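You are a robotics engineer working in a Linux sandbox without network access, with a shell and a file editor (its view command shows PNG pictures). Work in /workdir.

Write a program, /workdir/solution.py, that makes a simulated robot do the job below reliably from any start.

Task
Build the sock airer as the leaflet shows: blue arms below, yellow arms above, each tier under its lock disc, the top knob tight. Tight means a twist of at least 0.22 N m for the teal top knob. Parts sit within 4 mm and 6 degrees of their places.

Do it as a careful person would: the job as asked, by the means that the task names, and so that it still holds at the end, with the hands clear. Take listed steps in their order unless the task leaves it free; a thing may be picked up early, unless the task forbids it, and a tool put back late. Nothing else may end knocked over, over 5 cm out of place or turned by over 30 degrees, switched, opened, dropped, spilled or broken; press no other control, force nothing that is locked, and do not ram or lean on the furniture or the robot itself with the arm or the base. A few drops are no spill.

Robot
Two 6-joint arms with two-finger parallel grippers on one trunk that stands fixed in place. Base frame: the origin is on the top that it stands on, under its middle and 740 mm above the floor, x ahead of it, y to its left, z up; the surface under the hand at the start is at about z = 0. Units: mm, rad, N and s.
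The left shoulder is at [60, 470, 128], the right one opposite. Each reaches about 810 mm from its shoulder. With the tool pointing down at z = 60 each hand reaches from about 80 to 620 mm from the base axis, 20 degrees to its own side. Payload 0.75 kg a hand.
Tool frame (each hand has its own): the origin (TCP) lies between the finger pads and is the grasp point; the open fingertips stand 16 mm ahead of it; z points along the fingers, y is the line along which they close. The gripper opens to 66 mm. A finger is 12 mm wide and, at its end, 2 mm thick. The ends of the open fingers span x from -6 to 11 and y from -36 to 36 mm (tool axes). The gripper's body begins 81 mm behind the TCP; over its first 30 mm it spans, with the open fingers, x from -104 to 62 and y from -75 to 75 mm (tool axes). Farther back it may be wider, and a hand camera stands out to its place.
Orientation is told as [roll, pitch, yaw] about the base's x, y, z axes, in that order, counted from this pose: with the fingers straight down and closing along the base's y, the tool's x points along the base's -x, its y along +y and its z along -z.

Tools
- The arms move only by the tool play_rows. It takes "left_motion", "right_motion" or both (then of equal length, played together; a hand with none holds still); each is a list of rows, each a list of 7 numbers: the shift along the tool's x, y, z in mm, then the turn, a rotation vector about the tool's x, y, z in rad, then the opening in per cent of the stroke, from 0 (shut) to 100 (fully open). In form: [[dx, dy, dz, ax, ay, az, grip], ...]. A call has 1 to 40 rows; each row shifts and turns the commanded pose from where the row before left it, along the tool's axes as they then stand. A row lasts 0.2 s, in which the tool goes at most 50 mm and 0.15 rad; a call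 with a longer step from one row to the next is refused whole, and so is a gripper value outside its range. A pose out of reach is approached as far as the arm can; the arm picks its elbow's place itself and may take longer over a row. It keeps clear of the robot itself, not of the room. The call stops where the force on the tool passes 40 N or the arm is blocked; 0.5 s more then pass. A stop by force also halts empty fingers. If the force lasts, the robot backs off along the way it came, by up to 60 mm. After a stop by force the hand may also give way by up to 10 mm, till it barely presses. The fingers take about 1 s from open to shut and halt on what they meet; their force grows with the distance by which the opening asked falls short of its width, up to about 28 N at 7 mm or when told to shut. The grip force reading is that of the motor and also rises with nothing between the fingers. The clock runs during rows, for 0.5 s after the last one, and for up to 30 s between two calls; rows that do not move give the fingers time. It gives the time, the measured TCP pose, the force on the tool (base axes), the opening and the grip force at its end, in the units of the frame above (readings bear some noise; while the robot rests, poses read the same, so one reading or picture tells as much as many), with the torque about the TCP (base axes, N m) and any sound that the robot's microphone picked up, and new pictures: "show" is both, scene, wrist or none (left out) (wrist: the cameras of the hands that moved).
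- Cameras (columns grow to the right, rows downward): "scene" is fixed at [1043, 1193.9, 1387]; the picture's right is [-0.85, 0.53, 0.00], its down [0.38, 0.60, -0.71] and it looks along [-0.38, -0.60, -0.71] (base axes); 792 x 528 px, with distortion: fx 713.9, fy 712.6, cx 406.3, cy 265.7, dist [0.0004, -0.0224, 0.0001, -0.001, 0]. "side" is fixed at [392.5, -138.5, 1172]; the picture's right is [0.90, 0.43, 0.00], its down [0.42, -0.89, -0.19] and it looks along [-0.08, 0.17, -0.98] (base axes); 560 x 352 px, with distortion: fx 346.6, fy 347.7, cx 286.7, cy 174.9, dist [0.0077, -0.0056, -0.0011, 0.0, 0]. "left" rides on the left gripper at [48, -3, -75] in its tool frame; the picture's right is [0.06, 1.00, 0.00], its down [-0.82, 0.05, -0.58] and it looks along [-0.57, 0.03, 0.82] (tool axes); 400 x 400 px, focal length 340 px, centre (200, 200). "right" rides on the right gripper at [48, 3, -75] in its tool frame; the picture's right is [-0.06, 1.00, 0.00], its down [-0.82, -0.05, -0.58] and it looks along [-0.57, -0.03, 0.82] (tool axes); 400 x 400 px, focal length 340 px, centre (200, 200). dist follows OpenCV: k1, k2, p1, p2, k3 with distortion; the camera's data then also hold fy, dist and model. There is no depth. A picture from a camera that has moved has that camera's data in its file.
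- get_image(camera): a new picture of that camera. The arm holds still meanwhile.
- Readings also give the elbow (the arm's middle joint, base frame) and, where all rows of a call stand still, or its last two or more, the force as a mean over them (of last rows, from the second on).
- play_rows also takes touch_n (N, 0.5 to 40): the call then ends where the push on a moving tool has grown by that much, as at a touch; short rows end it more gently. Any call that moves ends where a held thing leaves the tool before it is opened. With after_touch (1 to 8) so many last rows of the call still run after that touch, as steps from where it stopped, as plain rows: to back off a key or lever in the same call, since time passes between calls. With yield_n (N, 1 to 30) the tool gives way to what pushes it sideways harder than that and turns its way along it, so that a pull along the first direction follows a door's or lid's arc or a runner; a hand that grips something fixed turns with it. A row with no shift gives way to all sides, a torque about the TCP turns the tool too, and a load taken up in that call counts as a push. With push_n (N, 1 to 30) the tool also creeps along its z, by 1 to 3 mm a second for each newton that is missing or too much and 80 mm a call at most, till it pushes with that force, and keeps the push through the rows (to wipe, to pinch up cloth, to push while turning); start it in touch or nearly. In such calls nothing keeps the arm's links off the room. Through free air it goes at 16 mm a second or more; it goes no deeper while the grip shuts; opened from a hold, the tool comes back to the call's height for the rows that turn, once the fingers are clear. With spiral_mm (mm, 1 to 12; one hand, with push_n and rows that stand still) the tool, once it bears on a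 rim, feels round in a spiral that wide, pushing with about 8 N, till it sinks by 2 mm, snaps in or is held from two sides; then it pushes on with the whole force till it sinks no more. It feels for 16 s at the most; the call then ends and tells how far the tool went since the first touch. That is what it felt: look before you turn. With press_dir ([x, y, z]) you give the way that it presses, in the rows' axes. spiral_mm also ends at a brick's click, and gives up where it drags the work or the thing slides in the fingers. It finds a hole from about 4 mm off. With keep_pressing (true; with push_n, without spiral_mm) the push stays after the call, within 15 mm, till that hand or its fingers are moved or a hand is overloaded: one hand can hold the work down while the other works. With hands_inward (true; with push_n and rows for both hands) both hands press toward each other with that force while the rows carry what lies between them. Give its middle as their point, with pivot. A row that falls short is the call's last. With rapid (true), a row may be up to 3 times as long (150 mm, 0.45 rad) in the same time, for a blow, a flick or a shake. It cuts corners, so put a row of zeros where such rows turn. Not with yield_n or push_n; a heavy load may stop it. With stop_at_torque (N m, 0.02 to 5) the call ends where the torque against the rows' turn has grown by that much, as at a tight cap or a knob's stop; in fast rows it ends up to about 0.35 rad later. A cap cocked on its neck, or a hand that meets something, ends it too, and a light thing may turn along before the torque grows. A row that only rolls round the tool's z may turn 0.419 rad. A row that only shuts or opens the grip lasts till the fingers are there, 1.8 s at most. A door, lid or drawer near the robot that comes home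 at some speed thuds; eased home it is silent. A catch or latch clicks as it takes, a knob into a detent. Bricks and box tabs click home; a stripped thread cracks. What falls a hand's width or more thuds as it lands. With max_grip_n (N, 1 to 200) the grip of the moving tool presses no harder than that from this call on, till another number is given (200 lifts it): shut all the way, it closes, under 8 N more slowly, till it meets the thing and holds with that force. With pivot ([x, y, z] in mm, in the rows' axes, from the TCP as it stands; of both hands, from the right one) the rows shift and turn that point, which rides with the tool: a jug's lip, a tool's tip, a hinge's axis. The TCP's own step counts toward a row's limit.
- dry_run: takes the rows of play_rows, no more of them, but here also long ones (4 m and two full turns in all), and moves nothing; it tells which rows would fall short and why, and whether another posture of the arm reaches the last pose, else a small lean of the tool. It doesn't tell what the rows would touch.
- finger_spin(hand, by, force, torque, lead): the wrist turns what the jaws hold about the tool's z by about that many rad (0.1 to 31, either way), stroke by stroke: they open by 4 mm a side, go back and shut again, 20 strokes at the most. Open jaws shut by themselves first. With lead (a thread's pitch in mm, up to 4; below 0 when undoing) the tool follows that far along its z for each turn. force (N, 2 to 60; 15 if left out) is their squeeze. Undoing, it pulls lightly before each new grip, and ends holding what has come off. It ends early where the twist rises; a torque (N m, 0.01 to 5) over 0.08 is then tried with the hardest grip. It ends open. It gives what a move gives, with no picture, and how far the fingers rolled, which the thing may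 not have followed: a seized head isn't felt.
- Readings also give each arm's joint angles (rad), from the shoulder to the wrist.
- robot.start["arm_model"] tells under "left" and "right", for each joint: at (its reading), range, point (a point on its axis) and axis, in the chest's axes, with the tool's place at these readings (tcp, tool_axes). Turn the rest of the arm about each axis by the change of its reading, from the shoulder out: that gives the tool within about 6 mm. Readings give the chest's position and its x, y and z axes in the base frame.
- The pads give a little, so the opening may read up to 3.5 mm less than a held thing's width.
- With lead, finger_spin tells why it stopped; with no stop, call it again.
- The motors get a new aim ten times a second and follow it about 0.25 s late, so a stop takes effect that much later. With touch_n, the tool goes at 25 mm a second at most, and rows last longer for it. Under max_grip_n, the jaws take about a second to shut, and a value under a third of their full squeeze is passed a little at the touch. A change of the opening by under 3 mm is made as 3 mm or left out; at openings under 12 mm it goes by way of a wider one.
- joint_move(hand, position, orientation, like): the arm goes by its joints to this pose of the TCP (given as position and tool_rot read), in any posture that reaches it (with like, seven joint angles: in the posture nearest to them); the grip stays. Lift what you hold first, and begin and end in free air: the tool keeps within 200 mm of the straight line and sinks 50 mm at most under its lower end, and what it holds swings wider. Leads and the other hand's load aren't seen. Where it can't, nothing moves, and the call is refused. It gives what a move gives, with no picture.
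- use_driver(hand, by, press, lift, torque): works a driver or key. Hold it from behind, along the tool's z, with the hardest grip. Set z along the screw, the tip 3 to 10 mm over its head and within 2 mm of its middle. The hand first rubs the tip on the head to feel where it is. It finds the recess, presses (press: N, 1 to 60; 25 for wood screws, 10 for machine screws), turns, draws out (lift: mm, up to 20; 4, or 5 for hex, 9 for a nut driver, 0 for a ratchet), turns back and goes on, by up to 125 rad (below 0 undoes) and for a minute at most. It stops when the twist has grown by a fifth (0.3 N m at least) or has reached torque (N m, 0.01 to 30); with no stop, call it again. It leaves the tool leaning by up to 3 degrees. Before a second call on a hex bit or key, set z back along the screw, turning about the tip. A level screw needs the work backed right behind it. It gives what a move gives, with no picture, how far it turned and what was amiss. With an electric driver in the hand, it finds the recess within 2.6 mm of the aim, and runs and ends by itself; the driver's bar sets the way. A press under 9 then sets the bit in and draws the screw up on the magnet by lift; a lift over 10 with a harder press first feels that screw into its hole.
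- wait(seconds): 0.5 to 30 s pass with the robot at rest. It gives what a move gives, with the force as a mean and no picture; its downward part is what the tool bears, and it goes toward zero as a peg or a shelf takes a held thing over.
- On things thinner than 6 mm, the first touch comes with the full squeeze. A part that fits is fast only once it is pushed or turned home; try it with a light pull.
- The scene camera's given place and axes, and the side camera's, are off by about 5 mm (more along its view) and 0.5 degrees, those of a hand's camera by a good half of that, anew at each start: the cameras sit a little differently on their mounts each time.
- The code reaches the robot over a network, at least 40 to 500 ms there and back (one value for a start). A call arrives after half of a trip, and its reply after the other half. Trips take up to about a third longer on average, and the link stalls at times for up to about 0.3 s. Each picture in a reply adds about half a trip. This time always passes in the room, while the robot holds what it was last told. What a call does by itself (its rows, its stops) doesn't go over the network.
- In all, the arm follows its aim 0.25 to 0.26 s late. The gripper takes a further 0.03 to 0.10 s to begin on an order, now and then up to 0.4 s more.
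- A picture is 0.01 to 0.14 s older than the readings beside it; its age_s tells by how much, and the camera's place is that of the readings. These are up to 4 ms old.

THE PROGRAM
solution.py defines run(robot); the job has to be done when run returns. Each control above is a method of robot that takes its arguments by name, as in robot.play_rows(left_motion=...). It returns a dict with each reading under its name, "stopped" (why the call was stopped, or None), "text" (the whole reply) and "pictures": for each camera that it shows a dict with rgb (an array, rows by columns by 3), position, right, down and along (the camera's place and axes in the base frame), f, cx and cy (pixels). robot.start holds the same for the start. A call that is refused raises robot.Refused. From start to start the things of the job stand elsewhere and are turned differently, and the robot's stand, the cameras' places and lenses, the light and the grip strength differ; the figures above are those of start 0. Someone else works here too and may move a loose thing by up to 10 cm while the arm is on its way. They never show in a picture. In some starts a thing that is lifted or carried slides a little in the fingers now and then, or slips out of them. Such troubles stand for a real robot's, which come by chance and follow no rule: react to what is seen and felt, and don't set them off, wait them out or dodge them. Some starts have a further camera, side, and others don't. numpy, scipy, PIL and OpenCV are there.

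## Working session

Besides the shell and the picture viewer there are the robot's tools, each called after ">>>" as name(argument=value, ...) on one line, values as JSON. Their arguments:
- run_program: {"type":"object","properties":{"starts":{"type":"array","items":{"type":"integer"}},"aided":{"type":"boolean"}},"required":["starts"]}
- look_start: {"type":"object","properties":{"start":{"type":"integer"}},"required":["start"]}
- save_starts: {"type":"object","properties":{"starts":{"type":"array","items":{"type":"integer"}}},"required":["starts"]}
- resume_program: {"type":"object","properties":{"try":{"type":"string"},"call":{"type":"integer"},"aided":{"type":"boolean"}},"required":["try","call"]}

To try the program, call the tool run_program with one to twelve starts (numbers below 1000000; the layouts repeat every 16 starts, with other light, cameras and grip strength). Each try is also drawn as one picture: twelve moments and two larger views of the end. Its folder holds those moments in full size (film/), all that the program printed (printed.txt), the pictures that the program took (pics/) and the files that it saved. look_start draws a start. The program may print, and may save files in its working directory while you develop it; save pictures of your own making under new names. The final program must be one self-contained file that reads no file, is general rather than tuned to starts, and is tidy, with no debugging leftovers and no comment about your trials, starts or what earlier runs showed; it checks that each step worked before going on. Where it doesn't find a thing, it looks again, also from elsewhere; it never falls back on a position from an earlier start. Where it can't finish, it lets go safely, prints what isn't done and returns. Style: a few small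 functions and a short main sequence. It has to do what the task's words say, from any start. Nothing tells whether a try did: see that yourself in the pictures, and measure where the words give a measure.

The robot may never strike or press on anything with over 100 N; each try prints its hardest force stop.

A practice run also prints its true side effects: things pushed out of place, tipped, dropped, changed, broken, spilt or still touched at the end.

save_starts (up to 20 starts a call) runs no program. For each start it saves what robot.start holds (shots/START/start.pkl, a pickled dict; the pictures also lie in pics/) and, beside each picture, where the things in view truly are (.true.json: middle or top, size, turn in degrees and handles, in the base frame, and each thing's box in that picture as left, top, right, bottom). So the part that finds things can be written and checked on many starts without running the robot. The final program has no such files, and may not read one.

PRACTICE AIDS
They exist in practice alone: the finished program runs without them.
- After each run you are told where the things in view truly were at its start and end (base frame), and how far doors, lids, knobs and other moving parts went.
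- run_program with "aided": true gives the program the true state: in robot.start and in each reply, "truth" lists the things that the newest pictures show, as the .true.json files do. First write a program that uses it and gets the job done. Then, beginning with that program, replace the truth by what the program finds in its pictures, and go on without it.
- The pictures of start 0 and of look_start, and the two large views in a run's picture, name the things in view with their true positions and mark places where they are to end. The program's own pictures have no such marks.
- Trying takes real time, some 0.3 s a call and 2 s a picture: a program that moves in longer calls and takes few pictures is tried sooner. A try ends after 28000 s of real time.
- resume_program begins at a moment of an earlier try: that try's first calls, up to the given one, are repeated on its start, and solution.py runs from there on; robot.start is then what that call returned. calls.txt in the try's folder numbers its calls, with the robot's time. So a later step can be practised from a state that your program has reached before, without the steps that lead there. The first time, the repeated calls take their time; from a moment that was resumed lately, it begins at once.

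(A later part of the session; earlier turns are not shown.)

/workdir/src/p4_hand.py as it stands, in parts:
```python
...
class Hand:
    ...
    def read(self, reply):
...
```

```bash
cd /workdir && grep -n "TWIST" tmp/src_024/p7_skills.py; sed -n '/^def screw/,/^def leave/p' tmp/src_024/p7_skills.py | head -40; for s in 0 1 4 5 7 10; do echo "== $s"; python3 - <<EOF
import re
L=open('/workdir/runs/024_start$s/notes.txt').read().split('\n')
out=[];idle=[]
for l in L:
    if '] stroke' in l:
        v=re.findall(r'\[([^\]]*)\]',l); tz=float(v[-1].split()[2]); t=float(l.split()[2]); out.append('\n  %d %s tz %.2f |'%(t,'STOP' if 'stopped' in l else '',tz) if ('stopped' in l or tz>0.17) else '%.2f'%tz)
    elif 'wring' in l: out.append(re.findall(r'\[([^\]]*)\]',l)[-1].split()[2])
print(' '.join(out)[:1500])
EOF
done; ls runs/024_start0 | grep -v "^v0\|^v1\|^ck"; tail -30 runs/024_start0/printed.txt | cut -c1-300
```

```text
6:TWIST = 0.36
220:            if hand.torque[2] > np.median(idle) + TWIST:
def screw(hand, goal):
    """Turns the knob down its thread, stroke by stroke, until it bears the twist."""
    back, (first, last), turned, idle = inv(hand.held.local()), swing(hand, goal), 0, []

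    def turn(start, end, height, **options):
        angles = np.linspace(start, end, 2 + int(abs(end - start) / (5 * DEG)))[1:]
        return hand.follow([raised(goal, height) @ pose(turn=angle * Z) @ back for angle in angles], **options)

    note('swing', first / DEG, last / DEG)
    last += 12 * DEG
    turn(0, first, 3)
    while turned < 20 * np.pi and first - last > 20 * DEG:
        height = max(0, 6 - 0.2 * turned)
        stopped = turn(first, last, height - 1, learn=0.2, stop_at_torque=0.25)
        angle = yaw_of(inv(goal) @ hand.held.pose())
        turned += max(first - angle, 0.2)
        note('stroke', turned / DEG, stopped, hand.miss(raised(goal, height) @ back, PAD), hand.force, hand.torque, hand.width)
        idle.append(hand.torque[2])
        for step in range(1, 13) if stopped or idle[-1] > np.median(idle) + 0.12 else ():
            turn(angle, angle - step * DEG, height)
            note('   wring', step, yaw_of(inv(goal) @ hand.held.pose()) / DEG, hand.torque)
            if hand.torque[2] > np.median(idle) + TWIST:
                if turned < 5 * np.pi:
                    raise Trouble('the knob jams on its thread')
                angle = yaw_of(inv(goal) @ hand.held.pose())
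                turn(angle, angle + 18 * DEG, height)
                note('   eased', yaw_of(inv(goal) @ hand.held.pose()) / DEG, hand.torque)
                turn(angle + 18 * DEG, angle + 13 * DEG, height)
                return
        hand.grip(44)
        turn(angle, first, height, learn=0.4)
        hand.grip(0)
        if abs(hand.width - KNOB.width) > 3.5:
            raise Trouble('lost hold of the knob')
    raise Trouble('the knob does not get tight')


def leave(hand, height):
== 0
0.10 0.10 0.08 0.05 0.10 0.07 0.10 0.08 0.08 0.11 0.10 0.09 0.09 0.06 0.05 0.10 0.08 0.10 0.11 0.09 0.11 0.08 0.08 0.07 0.12 0.12 0.05 0.10 0.09 0.12 0.06 0.09 
  2216 STOP tz -0.01 | 0.22 0.21 0.19 0.19 0.24 0.24 0.28 0.29 0.3 0.26 0.28 0.3 
  2227 STOP tz -0.05 | 0.1 0.21 0.16 0.22 0.17 0.27 0.18 0.21 0.17 0.2 0.17 0.18 
  2245 STOP tz -0.06 | 0.14 0.19 0.22 0.27 0.34 0.18 0.17 0.16 0.17 0.18 0.14 0.21 
  2277 STOP tz 0.09 | 0.34 0.26 0.34 0.35 0.28 0.29 0.25 0.24 0.24 0.23 0.19 0.19 
  2288 STOP tz 0.01 | 0.1 0.19 0.18 0.26 0.2 0.23 0.19 0.22 0.22 0.26 0.2 0.28 
  2354  tz 0.35 | 0.22 0.34 0.33 0.29 0.35 0.31 0.33 0.37 0.36 0.33 0.38 0.35 
  2375 STOP tz 0.02 | 0.04 0.14 0.24 0.25 0.24 0.27 0.23 0.25 0.31 0.29 0.31 0.28 
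  2413 STOP tz -0.05 | -0.1 0.02 0.03 0.05 0.05 0.03 0. 0.04 0.05 0.01 0.05 0.09 
  2424 STOP tz 0.03 | 0.05 0.16 0.17 0.19 0.22 0.29 0.27 0.36 0.4 0.4 0.37 0.38 
  2435 STOP tz 0.03 | 0.08 0.13 0.24 0.19 0.34 0.37 0.45
== 1
0.08 0.09 0.13 0.06 0.09 0.06 0.08 0.12 0.12 0.06 0.09 0.10 0.10 0.08 
  2215  tz 0.19 | 
  2227 STOP tz 0.00 | 0.11 0.17 0.25 0.25 0.2 0.22 0.28 0.35 0.31 0.32 0.36 0.36 
  2248 STOP tz -0.06 | 0. 0.06 0.17 0.2 0.27 0.29 0.32 0.29 0.29 0.41 0.4 0.44 
  2259 STOP tz -0.02 | 0.1 0.2 0.18 0.17 0.27 0.33 0.25 0.3 0.33 0.31 0.33 0.31 
  2271 STOP tz 0.00 | 0.11 0.15 0.18 0.26 0.29 0.27 0.35 0.34 0.39 0.38 0.39 0.38 
  2282 STOP tz 0.04 | 0.14 0.19 0.2 0.29 0.3 0.36 0.38 0.42 0.4 0.39 0.45
== 4
0.08 0.08 0.10 0.12 0.08 0.09 0.08 0.11 0.08 0.12 0.09 0.07 0.09 0.10 0.06 0.11 
  2172  tz 0.18 | 
  2207 STOP tz -0.02 | 0.18 0.16 0.21 0.22 0.29 0.29 0.28 0.29 0.27 0.27 0.29 0.27 
  2218 STOP tz -0.05 | 0.08 0.18 0.15 0.29 0.31 0.33 0.33 0.39 0.41 0.38 0.36 0.36 
  2231 STOP tz -0.04 | -0.06 0.05 0.27 0.21 0.33 0.35 0.42 0.35 0.4 0.43 0.45
== 5
0.05 0.08 0.06 0.08 0.06 0.05 0.08 0.06 0.09 0.07 0.06 0.08 0.03 0.07 0.05 0.06 0.06 0.10 0.05 0.10 0.06 0.08 0.06 0.09 0.08 0.05 0.07 0.06 0.08 0.12 0.07 0.09 0.07 0.07 0.09 0.07 0.07 0.11 
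  2234 STOP tz 0.02 | 0.08 0.23 0.28 0.3 0.29 0.3 0.31 0.31 0.34 0.32 0.34 0.38 
  2246 STOP tz -0.01 | 0.12 0.18 0.29 0.33 0.34 0.37 0.42 0.41 0.39 0.41 0.42 0.43 
  2265 STOP tz 0.00 | 0.08 0.27 0.27 0.35 0.35 0.35 0.41 0.45
== 7
0.09 0.07 0.13 0.09 0.13 0.12 0.11 0.13 0.11 0.15 0.15 0.11 0.12 0.08 0.10 0.13 0.10 0.11 0.07 0.11 0.14 0.10 0.10 0.09 0.09 0.09 0.11 0.09 0.12 0.12 0.15 0.11 0.11 0.12 
  2208  tz 0.18 | 
  2241 STOP tz 0.07 | 0.23 0.35 0.31 0.32 0.38 0.36 0.34 0.31 0.35 0.34 0.36 0.4 
  2252 STOP tz -0.06 | 0.15 0.2 0.28 0.21 0.27 0.33 0.37 0.19 0.18 0.17 0.21 0.22 
  2314  tz 0.30 | 0.28 0.29 0.3 0.27 0.26 0.29 0.33 0.32 0.28 0.3 0.28 0.32 
  2334 STOP tz 0.00 | 0.21 0.26 0.26 0.27 0.26 0.3 0.31 0.3 0.28 0.31 0.32 0.34 
  2347 STOP tz -0.07 | 0.14 0.2 0.21 0.25 0.26 0.33 0.34 0.33 0.24 0.24 0.18 0.19 
  2368 STOP tz 0.02 | 0.21 0.25 0.24 0.3 0.32 0.32 0.32 0.28 0.35 0.31 0.36 0.27 
  2379 STOP tz -0.06 | 0.07 0.1 0.16 0.27 0.25 0.29 0.32 0.36 0.35 0.33 0.31 0.34 
  2391 STOP tz -0.05 | 0.02 0.1 0.17 0.18 0.29 0.36 0.31 0.31 0.33 0.34 0.37 0.36 
  2407 STOP tz 0.00 | 0.12 0.18 0.22 0.22 0.28 0.35 0.38 0.37 0.35 0.36 0.39 0.44 
  2419 STOP tz 0.00 | -0.01 0.08 0.21 0.25 0.17 0.29 0.3 0.32 0.4 0.46 0.49
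== 10
0.09 0.08 0.06 0.06 0.10 0.08 0.06 0.05 0.05 0.08 0.07 0.10 0.05 0.04 0.04 0.04 0.07 0.06 0.07 0.04 0.05 0.04 0.09 0.07 0.05 0.08 0.04 0.07 0.10 0.09 0.07 0.04 0.05 0.04 0.03 0.04 0.04 0.13 
  2247  tz 0.37 | 0.21 0.31 0.33 0.35 0.34 0.39 0.35 0.41 0.41 0.38 0.39 0.38 
  2265 STOP tz -0.03 | 0.01 0.19 0.24 0.3 0.33 0.35 0.38 0.37 0.36 0.45
calls.txt
film
film.png
notes.txt
pics
printed.txt
rec.pkl
solution.py
```

```bash
cd /workdir && python3 - <<'EOF'
import pickle
def records(path):
    out = []
    with open(path, 'rb') as f:
        while True:
            try: out.append(pickle.load(f))
            except EOFError: return out
L=records('runs/024_start7/rec.pkl')
print(len(L))
import numpy as np
for i in range(len(L)-140,len(L)):
    n,kw,r=L[i]
    if isinstance(r,dict) and 'truth' in r and r['truth']:
        print(i,n,[(t['name'],t.get('centre'),t.get('yaw'),t.get('tilt')) for t in r['truth'] if t['name'] in ('foot','dish') or 'knob' in t['name'] or 'pole' in t['name']][:4])
        last=r
print(last['truth'][:3])
EOF
cat runs/024_start7/printed.txt | tail -20 | cut -c1-400; tail -5 runs/024_start7/calls.txt
```

```text
1030
890 play_rows [('long airer pole', [163.0, 38.0, 129.0], 144.0, 0), ('short airer pole', [163.0, 38.0, 267.0], -42.0, 0)]
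891 play_rows [('long airer pole', [163.0, 38.0, 129.0], 144.0, 0), ('short airer pole', [163.0, 38.0, 267.0], -41.0, 0)]
892 play_rows [('long airer pole', [163.0, 38.0, 129.0], 144.0, 0), ('short airer pole', [163.0, 38.0, 267.0], -41.0, 0)]
893 play_rows [('long airer pole', [163.0, 39.0, 129.0], 144.0, 0), ('short airer pole', [163.0, 39.0, 267.0], -40.0, 0)]
894 play_rows [('long airer pole', [163.0, 39.0, 129.0], 145.0, 0), ('short airer pole', [163.0, 40.0, 267.0], -32.0, 1)]
895 play_rows [('long airer pole', [163.0, 39.0, 129.0], 145.0, 0), ('short airer pole', [163.0, 40.0, 267.0], -33.0, 1)]
896 play_rows [('long airer pole', [163.0, 38.0, 129.0], 143.0, 0), ('short airer pole', [164.0, 37.0, 267.0], -44.0, 1)]
897 play_rows [('long airer pole', [163.0, 38.0, 129.0], 144.0, 0), ('short airer pole', [164.0, 37.0, 267.0], -44.0, 1)]
898 play_rows [('long airer pole', [163.0, 38.0, 129.0], 144.0, 0), ('short airer pole', [164.0, 38.0, 267.0], -44.0, 1)]
899 play_rows [('long airer pole', [163.0, 38.0, 129.0], 144.0, 0), ('short airer pole', [164.0, 37.0, 267.0], -44.0, 1)]
900 play_rows [('long airer pole', [163.0, 38.0, 129.0], 144.0, 0), ('short airer pole', [165.0, 37.0, 267.0], -44.0, 1)]
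901 play_rows [('long airer pole', [163.0, 38.0, 129.0], 144.0, 0), ('short airer pole', [165.0, 37.0, 267.0], -44.0, 1)]
902 play_rows [('long airer pole', [164.0, 38.0, 129.0], 144.0, 0), ('short airer pole', [165.0, 38.0, 267.0], -43.0, 1)]
903 play_rows [('long airer pole', [164.0, 38.0, 129.0], 144.0, 0), ('short airer pole', [165.0, 37.0, 267.0], -43.0, 1)]
904 play_rows [('long airer pole', [164.0, 38.0, 129.0], 144.0, 1), ('short airer pole', [165.0, 37.0, 267.0], -43.0, 1)]
905 play_rows [('long airer pole', [164.0, 38.0, 129.0], 144.0, 1), ('short airer pole', [165.0, 37.0, 267.0], -43.0, 1)]
906 play_rows [('long airer pole', [164.0, 38.0, 129.0], 144.0, 1), ('short airer pole', [165.0, 37.0, 267.0], -43.0, 1)]
907 play_rows [('long airer pole', [163.0, 38.0, 129.0], 144.0, 1), ('short airer pole', [165.0, 37.0, 267.0], -43.0, 1)]
908 play_rows [('long airer pole', [164.0, 38.0, 129.0], 144.0, 1), ('short airer pole', [165.0, 37.0, 267.0], -42.0, 1)]
909 play_rows [('long airer pole', [163.0, 38.0, 129.0], 145.0, 0), ('short airer pole', [164.0, 37.0, 267.0], -39.0, 1)]
910 play_rows [('long airer pole', [163.0, 40.0, 129.0], 148.0, 1), ('short airer pole', [162.0, 44.0, 267.0], -29.0, 2)]
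911 play_rows [('long airer pole', [163.0, 40.0, 129.0], 148.0, 1), ('short airer pole', [162.0, 43.0, 267.0], -29.0, 2)]
912 play_rows [('long airer pole', [164.0, 39.0, 129.0], 145.0, 1), ('short airer pole', [166.0, 40.0, 267.0], -41.0, 1)]
913 play_rows [('long airer pole', [164.0, 40.0, 129.0], 145.0, 1), ('short airer pole', [165.0, 42.0, 267.0], -41.0, 1)]
914 play_rows [('long airer pole', [163.0, 40.0, 129.0], 145.0, 1), ('short airer pole', [165.0, 43.0, 267.0], -41.0, 2)]
915 play_rows [('long airer pole', [164.0, 40.0, 129.0], 145.0, 1), ('short airer pole', [165.0, 43.0, 267.0], -42.0, 2)]
916 play_rows [('long airer pole', [163.0, 40.0, 129.0], 145.0, 1), ('short airer pole', [165.0, 44.0, 267.0], -42.0, 2)]
917 play_rows [('long airer pole', [164.0, 39.0, 129.0], 144.0, 1), ('short airer pole', [165.0, 41.0, 267.0], -42.0, 1)]
918 play_rows [('long airer pole', [164.0, 40.0, 129.0], 144.0, 1), ('short airer pole', [165.0, 42.0, 267.0], -43.0, 1)]
919 play_rows [('long airer pole', [164.0, 39.0, 129.0], 144.0, 1), ('short airer pole', [165.0, 41.0, 267.0], -43.0, 1)]
920 play_rows [('long airer pole', [164.0, 39.0, 129.0], 144.0, 1), ('short airer pole', [165.0, 40.0, 267.0], -43.0, 1)]
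921 play_rows [('long airer pole', [164.0, 39.0, 129.0], 144.0, 1), ('short airer pole', [165.0, 41.0, 267.0], -43.0, 1)]
922 play_rows [('long airer pole', [164.0, 39.0, 129.0], 144.0, 1), ('short airer pole', [165.0, 41.0, 267.0], -42.0, 1)]
923 play_rows [('long airer pole', [164.0, 39.0, 129.0], 144.0, 1), ('short airer pole', [165.0, 41.0, 267.0], -42.0, 1)]
924 play_rows [('long airer pole', [164.0, 39.0, 129.0], 144.0, 1), ('short airer pole', [165.0, 41.0, 267.0], -42.0, 1)]
925 play_rows [('long airer pole', [163.0, 39.0, 129.0], 145.0, 0), ('short airer pole', [165.0, 39.0, 267.0], -38.0, 1)]
926 play_rows [('long airer pole', [163.0, 40.0, 129.0], 146.0, 1), ('short airer pole', [163.0, 42.0, 267.0], -30.0, 1)]
927 play_rows [('long airer pole', [163.0, 40.0, 129.0], 147.0, 1), ('short airer pole', [163.0, 42.0, 267.0], -30.0, 1)]
928 play_rows [('long airer pole', [164.0, 39.0, 129.0], 145.0, 0), ('short airer pole', [165.0, 39.0, 267.0], -40.0, 1)]
929 play_rows [('long airer pole', [163.0, 40.0, 129.0], 145.0, 1), ('short airer pole', [164.0, 42.0, 267.0], -40.0, 1)]
930 play_rows [('long airer pole', [163.0, 40.0, 129.0], 145.0, 1), ('short airer pole', [164.0, 43.0, 267.0], -40.0, 1)]
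931 play_rows [('long airer pole', [164.0, 40.0, 129.0], 145.0, 1), ('short airer pole', [165.0, 42.0, 267.0], -41.0, 1)]
932 play_rows [('long airer pole', [164.0, 40.0, 129.0], 144.0, 1), ('short airer pole', [165.0, 42.0, 267.0], -42.0, 1)]
933 play_rows [('long airer pole', [164.0, 39.0, 129.0], 144.0, 1), ('short airer pole', [165.0, 40.0, 267.0], -43.0, 1)]
934 play_rows [('long airer pole', [164.0, 39.0, 129.0], 144.0, 1), ('short airer pole', [165.0, 41.0, 267.0], -43.0, 1)]
935 play_rows [('long airer pole', [164.0, 39.0, 129.0], 144.0, 0), ('short airer pole', [165.0, 40.0, 267.0], -44.0, 1)]
936 play_rows [('long airer pole', [163.0, 39.0, 129.0], 144.0, 0), ('short airer pole', [165.0, 40.0, 267.0], -43.0, 1)]
937 play_rows [('long airer pole', [163.0, 39.0, 129.0], 144.0, 0), ('short airer pole', [165.0, 40.0, 267.0], -43.0, 1)]
938 play_rows [('long airer pole', [163.0, 39.0, 129.0], 144.0, 0), ('short airer pole', [165.0, 39.0, 267.0], -42.0, 1)]
939 play_rows [('long airer pole', [163.0, 39.0, 129.0], 144.0, 0), ('short airer pole', [165.0, 39.0, 267.0], -41.0, 1)]
940 play_rows [('long airer pole', [163.0, 39.0, 129.0], 144.0, 0), ('short airer pole', [165.0, 39.0, 267.0], -41.0, 1)]
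941 play_rows [('long airer pole', [163.0, 39.0, 129.0], 144.0, 0), ('short airer pole', [164.0, 38.0, 267.0], -40.0, 1)]
942 play_rows [('long airer pole', [163.0, 39.0, 129.0], 145.0, 0), ('short airer pole', [163.0, 41.0, 267.0], -32.0, 1)]
943 play_rows [('long airer pole', [163.0, 39.0, 129.0], 145.0, 0), ('short airer pole', [163.0, 41.0, 267.0], -32.0, 1)]
944 play_rows [('long airer pole', [163.0, 38.0, 129.0], 144.0, 0), ('short airer pole', [165.0, 38.0, 267.0], -43.0, 1)]
945 play_rows [('long airer pole', [163.0, 39.0, 129.0], 144.0, 1), ('short airer pole', [165.0, 41.0, 267.0], -43.0, 1)]
946 play_rows [('long airer pole', [163.0, 40.0, 129.0], 144.0, 1), ('short airer pole', [165.0, 42.0, 267.0], -43.0, 1)]
947 play_rows [('long airer pole', [164.0, 39.0, 129.0], 144.0, 0), ('short airer pole', [165.0, 39.0, 267.0], -43.0, 1)]
948 play_rows [('long airer pole', [163.0, 39.0, 129.0], 144.0, 0), ('short airer pole', [165.0, 39.0, 267.0], -44.0, 1)]
949 play_rows [('long airer pole', [163.0, 39.0, 129.0], 143.0, 0), ('short airer pole', [165.0, 39.0, 267.0], -44.0, 1)]
950 play_rows [('long airer pole', [164.0, 39.0, 129.0], 143.0, 0), ('short airer pole', [165.0, 39.0, 267.0], -44.0, 1)]
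951 play_rows [('long airer pole', [164.0, 39.0, 129.0], 143.0, 0), ('short airer pole', [165.0, 39.0, 267.0], -44.0, 1)]
952 play_rows [('long airer pole', [164.0, 39.0, 129.0], 144.0, 0), ('short airer pole', [165.0, 38.0, 267.0], -44.0, 1)]
953 play_rows [('long airer pole', [164.0, 38.0, 129.0], 144.0, 0), ('short airer pole', [165.0, 38.0, 267.0], -44.0, 1)]
954 play_rows [('long airer pole', [164.0, 39.0, 129.0], 144.0, 0), ('short airer pole', [165.0, 39.0, 267.0], -43.0, 1)]
955 play_rows [('long airer pole', [164.0, 39.0, 129.0], 144.0, 0), ('short airer pole', [165.0, 39.0, 267.0], -43.0, 1)]
956 play_rows [('long airer pole', [164.0, 39.0, 129.0], 144.0, 0), ('short airer pole', [165.0, 38.0, 267.0], -43.0, 1)]
957 play_rows [('long airer pole', [163.0, 39.0, 129.0], 144.0, 0), ('short airer pole', [164.0, 39.0, 267.0], -41.0, 1)]
958 play_rows [('long airer pole', [163.0, 40.0, 129.0], 146.0, 1), ('short airer pole', [163.0, 42.0, 267.0], -31.0, 1)]
959 play_rows [('long airer pole', [163.0, 39.0, 129.0], 146.0, 1), ('short airer pole', [163.0, 42.0, 267.0], -31.0, 1)]
960 play_rows [('long airer pole', [163.0, 39.0, 129.0], 145.0, 0), ('short airer pole', [165.0, 39.0, 267.0], -40.0, 1)]
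961 play_rows [('long airer pole', [163.0, 39.0, 129.0], 145.0, 1), ('short airer pole', [164.0, 41.0, 267.0], -40.0, 1)]
962 play_rows [('long airer pole', [163.0, 40.0, 129.0], 145.0, 1), ('short airer pole', [164.0, 41.0, 267.0], -40.0, 1)]
963 play_rows [('long airer pole', [164.0, 40.0, 129.0], 145.0, 1), ('short airer pole', [165.0, 42.0, 267.0], -41.0, 1)]
964 play_rows [('long airer pole', [163.0, 40.0, 129.0], 145.0, 1), ('short airer pole', [164.0, 42.0, 267.0], -42.0, 1)]
965 play_rows [('long airer pole', [164.0, 39.0, 129.0], 144.0, 1), ('short airer pole', [165.0, 41.0, 267.0], -43.0, 1)]
966 play_rows [('long airer pole', [164.0, 39.0, 129.0], 144.0, 1), ('short airer pole', [165.0, 40.0, 267.0], -43.0, 1)]
967 play_rows [('long airer pole', [164.0, 39.0, 129.0], 144.0, 0), ('short airer pole', [165.0, 40.0, 267.0], -44.0, 1)]
968 play_rows [('long airer pole', [164.0, 39.0, 129.0], 143.0, 0), ('short airer pole', [165.0, 40.0, 267.0], -44.0, 1)]
969 play_rows [('long airer pole', [164.0, 39.0, 129.0], 143.0, 0), ('short airer pole', [165.0, 40.0, 267.0], -44.0, 1)]
970 play_rows [('long airer pole', [164.0, 39.0, 129.0], 144.0, 1), ('short airer pole', [165.0, 40.0, 267.0], -43.0, 1)]
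971 play_rows [('long airer pole', [164.0, 39.0, 129.0], 144.0, 1), ('short airer pole', [165.0, 40.0, 267.0], -43.0, 1)]
972 play_rows [('long airer pole', [164.0, 39.0, 129.0], 144.0, 1), ('short airer pole', [165.0, 40.0, 267.0], -43.0, 1)]
973 play_rows [('long airer pole', [163.0, 39.0, 129.0], 144.0, 0), ('short airer pole', [164.0, 39.0, 267.0], -40.0, 1)]
974 play_rows [('long airer pole', [163.0, 39.0, 129.0], 145.0, 0), ('short airer pole', [163.0, 40.0, 267.0], -32.0, 1)]
975 play_rows [('long airer pole', [163.0, 39.0, 129.0], 145.0, 0), ('short airer pole', [164.0, 41.0, 267.0], -33.0, 1)]
976 play_rows [('long airer pole', [164.0, 38.0, 129.0], 144.0, 0), ('short airer pole', [165.0, 38.0, 267.0], -41.0, 1)]
977 play_rows [('long airer pole', [163.0, 39.0, 129.0], 144.0, 0), ('short airer pole', [164.0, 40.0, 267.0], -40.0, 1)]
978 play_rows [('long airer pole', [163.0, 39.0, 129.0], 144.0, 0), ('short airer pole', [164.0, 40.0, 267.0], -41.0, 1)]
979 play_rows [('long airer pole', [163.0, 39.0, 129.0], 144.0, 0), ('short airer pole', [164.0, 40.0, 267.0], -41.0, 1)]
980 play_rows [('long airer pole', [163.0, 39.0, 129.0], 144.0, 1), ('short airer pole', [164.0, 41.0, 267.0], -42.0, 1)]
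981 play_rows [('long airer pole', [164.0, 39.0, 129.0], 144.0, 0), ('short airer pole', [165.0, 40.0, 267.0], -43.0, 1)]
982 play_rows [('long airer pole', [164.0, 39.0, 129.0], 144.0, 0), ('short airer pole', [165.0, 40.0, 267.0], -43.0, 1)]
983 play_rows [('long airer pole', [163.0, 39.0, 129.0], 143.0, 0), ('short airer pole', [165.0, 39.0, 267.0], -44.0, 1)]
984 play_rows [('long airer pole', [164.0, 39.0, 129.0], 143.0, 0), ('short airer pole', [165.0, 40.0, 267.0], -44.0, 1)]
985 play_rows [('long airer pole', [163.0, 39.0, 129.0], 143.0, 0), ('short airer pole', [165.0, 39.0, 267.0], -44.0, 1)]
986 play_rows [('long airer pole', [163.0, 39.0, 129.0], 143.0, 0), ('short airer pole', [165.0, 39.0, 267.0], -44.0, 1)]
987 play_rows [('long airer pole', [163.0, 39.0, 129.0], 143.0, 0), ('short airer pole', [165.0, 39.0, 267.0], -44.0, 1)]
988 play_rows [('long airer pole', [163.0, 39.0, 129.0], 143.0, 0), ('short airer pole', [164.0, 38.0, 266.0], -44.0, 1)]
989 play_rows [('long airer pole', [163.0, 39.0, 129.0], 144.0, 0), ('short airer pole', [164.0, 39.0, 266.0], -41.0, 0)]
990 play_rows [('long airer pole', [163.0, 39.0, 129.0], 145.0, 0), ('short airer pole', [163.0, 41.0, 267.0], -32.0, 1)]
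991 play_rows [('long airer pole', [163.0, 39.0, 129.0], 145.0, 0), ('short airer pole', [163.0, 41.0, 267.0], -32.0, 1)]
992 play_rows [('long airer pole', [164.0, 39.0, 129.0], 144.0, 0), ('short airer pole', [165.0, 38.0, 267.0], -42.0, 1)]
993 play_rows [('long airer pole', [163.0, 39.0, 129.0], 144.0, 0), ('short airer pole', [165.0, 39.0, 267.0], -42.0, 1)]
994 play_rows [('long airer pole', [164.0, 39.0, 129.0], 144.0, 0), ('short airer pole', [165.0, 40.0, 267.0], -42.0, 1)]
995 play_rows [('long airer pole', [164.0, 40.0, 129.0], 144.0, 1), ('short airer pole', [165.0, 41.0, 267.0], -42.0, 1)]
996 play_rows [('long airer pole', [164.0, 39.0, 129.0], 144.0, 0), ('short airer pole', [165.0, 39.0, 267.0], -43.0, 1)]
997 play_rows [('long airer pole', [164.0, 39.0, 129.0], 144.0, 0), ('short airer pole', [165.0, 39.0, 267.0], -43.0, 1)]
998 play_rows [('long airer pole', [164.0, 39.0, 129.0], 143.0, 0), ('short airer pole', [165.0, 39.0, 267.0], -44.0, 1)]
999 play_rows [('long airer pole', [164.0, 39.0, 129.0], 143.0, 0), ('short airer pole', [165.0, 39.0, 267.0], -44.0, 1)]
1000 play_rows [('long airer pole', [164.0, 38.0, 129.0], 143.0, 0), ('short airer pole', [165.0, 38.0, 267.0], -44.0, 1)]
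1001 play_rows [('long airer pole', [164.0, 38.0, 129.0], 143.0, 0), ('short airer pole', [165.0, 38.0, 267.0], -44.0, 1)]
1002 play_rows [('long airer pole', [164.0, 38.0, 129.0], 143.0, 0), ('short airer pole', [165.0, 38.0, 267.0], -44.0, 1)]
1003 play_rows [('long airer pole', [164.0, 38.0, 129.0], 143.0, 0), ('short airer pole', [165.0, 38.0, 266.0], -44.0, 1)]
1004 play_rows [('long airer pole', [164.0, 39.0, 129.0], 143.0, 0), ('short airer pole', [165.0, 39.0, 266.0], -44.0, 1)]
1005 play_rows [('long airer pole', [163.0, 39.0, 129.0], 144.0, 0), ('short airer pole', [165.0, 38.0, 266.0], -41.0, 1)]
1006 play_rows [('long airer pole', [163.0, 40.0, 129.0], 146.0, 1), ('short airer pole', [164.0, 43.0, 267.0], -30.0, 2)]
1007 play_rows [('long airer pole', [163.0, 40.0, 129.0], 147.0, 1), ('short airer pole', [164.0, 43.0, 267.0], -30.0, 2)]
1008 play_rows [('long airer pole', [164.0, 39.0, 129.0], 145.0, 1), ('short airer pole', [166.0, 41.0, 267.0], -40.0, 1)]
1009 play_rows [('long airer pole', [164.0, 40.0, 129.0], 146.0, 1), ('short airer pole', [166.0, 43.0, 267.0], -38.0, 2)]
1010 play_rows [('long airer pole', [164.0, 40.0, 129.0], 147.0, 1), ('short airer pole', [166.0, 43.0, 267.0], -38.0, 1)]
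1011 play_rows [('long airer pole', [164.0, 41.0, 129.0], 147.0, 2), ('short airer pole', [166.0, 45.0, 267.0], -39.0, 2)]
1012 play_rows [('long airer pole', [164.0, 41.0, 129.0], 147.0, 2), ('short airer pole', [166.0, 45.0, 267.0], -40.0, 2)]
1013 play_rows [('long airer pole', [165.0, 40.0, 129.0], 146.0, 1), ('short airer pole', [167.0, 42.0, 267.0], -41.0, 2)]
1014 play_rows [('long airer pole', [164.0, 40.0, 129.0], 145.0, 1), ('short airer pole', [167.0, 42.0, 267.0], -41.0, 2)]
1015 play_rows [('long airer pole', [164.0, 40.0, 129.0], 145.0, 1), ('short airer pole', [167.0, 42.0, 267.0], -42.0, 2)]
1016 play_rows [('long airer pole', [164.0, 39.0, 129.0], 144.0, 1), ('short airer pole', [167.0, 41.0, 267.0], -43.0, 1)]
1017 play_rows [('long airer pole', [164.0, 39.0, 129.0], 144.0, 1), ('short airer pole', [167.0, 41.0, 267.0], -44.0, 1)]
1018 play_rows [('long airer pole', [164.0, 39.0, 129.0], 144.0, 1), ('short airer pole', [166.0, 41.0, 267.0], -44.0, 1)]
1019 play_rows [('long airer pole', [164.0, 40.0, 129.0], 144.0, 1), ('short airer pole', [166.0, 41.0, 267.0], -45.0, 2)]
1020 play_rows [('long airer pole', [163.0, 41.0, 129.0], 149.0, 1), ('short airer pole', [163.0, 44.0, 267.0], -25.0, 2)]
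1021 play_rows [('long airer pole', [164.0, 40.0, 129.0], 149.0, 1), ('short airer pole', [165.0, 44.0, 267.0], -28.0, 2)]
1022 get_image [('long airer pole', [164.0, 40.0, 129.0], 149.0, 1), ('short airer pole', [165.0, 44.0, 267.0], -28.0, 2)]
1023 play_rows [('long airer pole', [164.0, 40.0, 129.0], 148.0, 1), ('short airer pole', [166.0, 43.0, 267.0], -28.0, 2)]
1024 play_rows [('long airer pole', [163.0, 39.0, 129.0], 148.0, 0), ('short airer pole', [163.0, 39.0, 267.0], -28.0, 0)]
1025 get_image [('long airer pole', [163.0, 39.0, 129.0], 148.0, 0), ('short airer pole', [163.0, 39.0, 267.0], -28.0, 0)]
1026 play_rows [('long airer pole', [163.0, 39.0, 129.0], 148.0, 0), ('short airer pole', [163.0, 39.0, 267.0], -28.0, 0)]
1027 play_rows [('long airer pole', [163.0, 39.0, 129.0], 148.0, 0), ('short airer pole', [163.0, 39.0, 267.0], -28.0, 0)]
1028 joint_move [('long airer pole', [163.0, 39.0, 129.0], 148.0, 0), ('short airer pole', [163.0, 39.0, 267.0], -28.0, 0)]
1029 play_rows [('long airer pole', [163.0, 39.0, 129.0], 148.0, 0), ('short airer pole', [163.0, 39.0, 267.0], -28.0, 0)]
[{'name': 'airer foot', 'centre': [163.0, 39.0, 31.0], 'size': [180.0, 180.0, 62.0], 'yaw': 89.0, 'tilt': 0, 'foot_top_z': [0.0, 62.0]}, {'name': 'teal drip dish', 'centre': [163.0, 38.0, 37.0], 'size': [200.0, 200.0, 30.0], 'yaw': -56.0, 'tilt': 0, 'foot_top_z': [22.0, 52.0]}, {'name': 'long airer pole', 'centre': [163.0, 39.0, 129.0], 'size': [26.0, 26.0, 189.0], 'yaw': 148.0, 'tilt': 0, 'foot_top_z': [34.0, 223.0]}]
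1025 2004.1 s get_image
1026 2008.2 s play_rows
1027 2012.7 s play_rows
1028 2013.7 s joint_move
1029 2014.8 s play_rows
```

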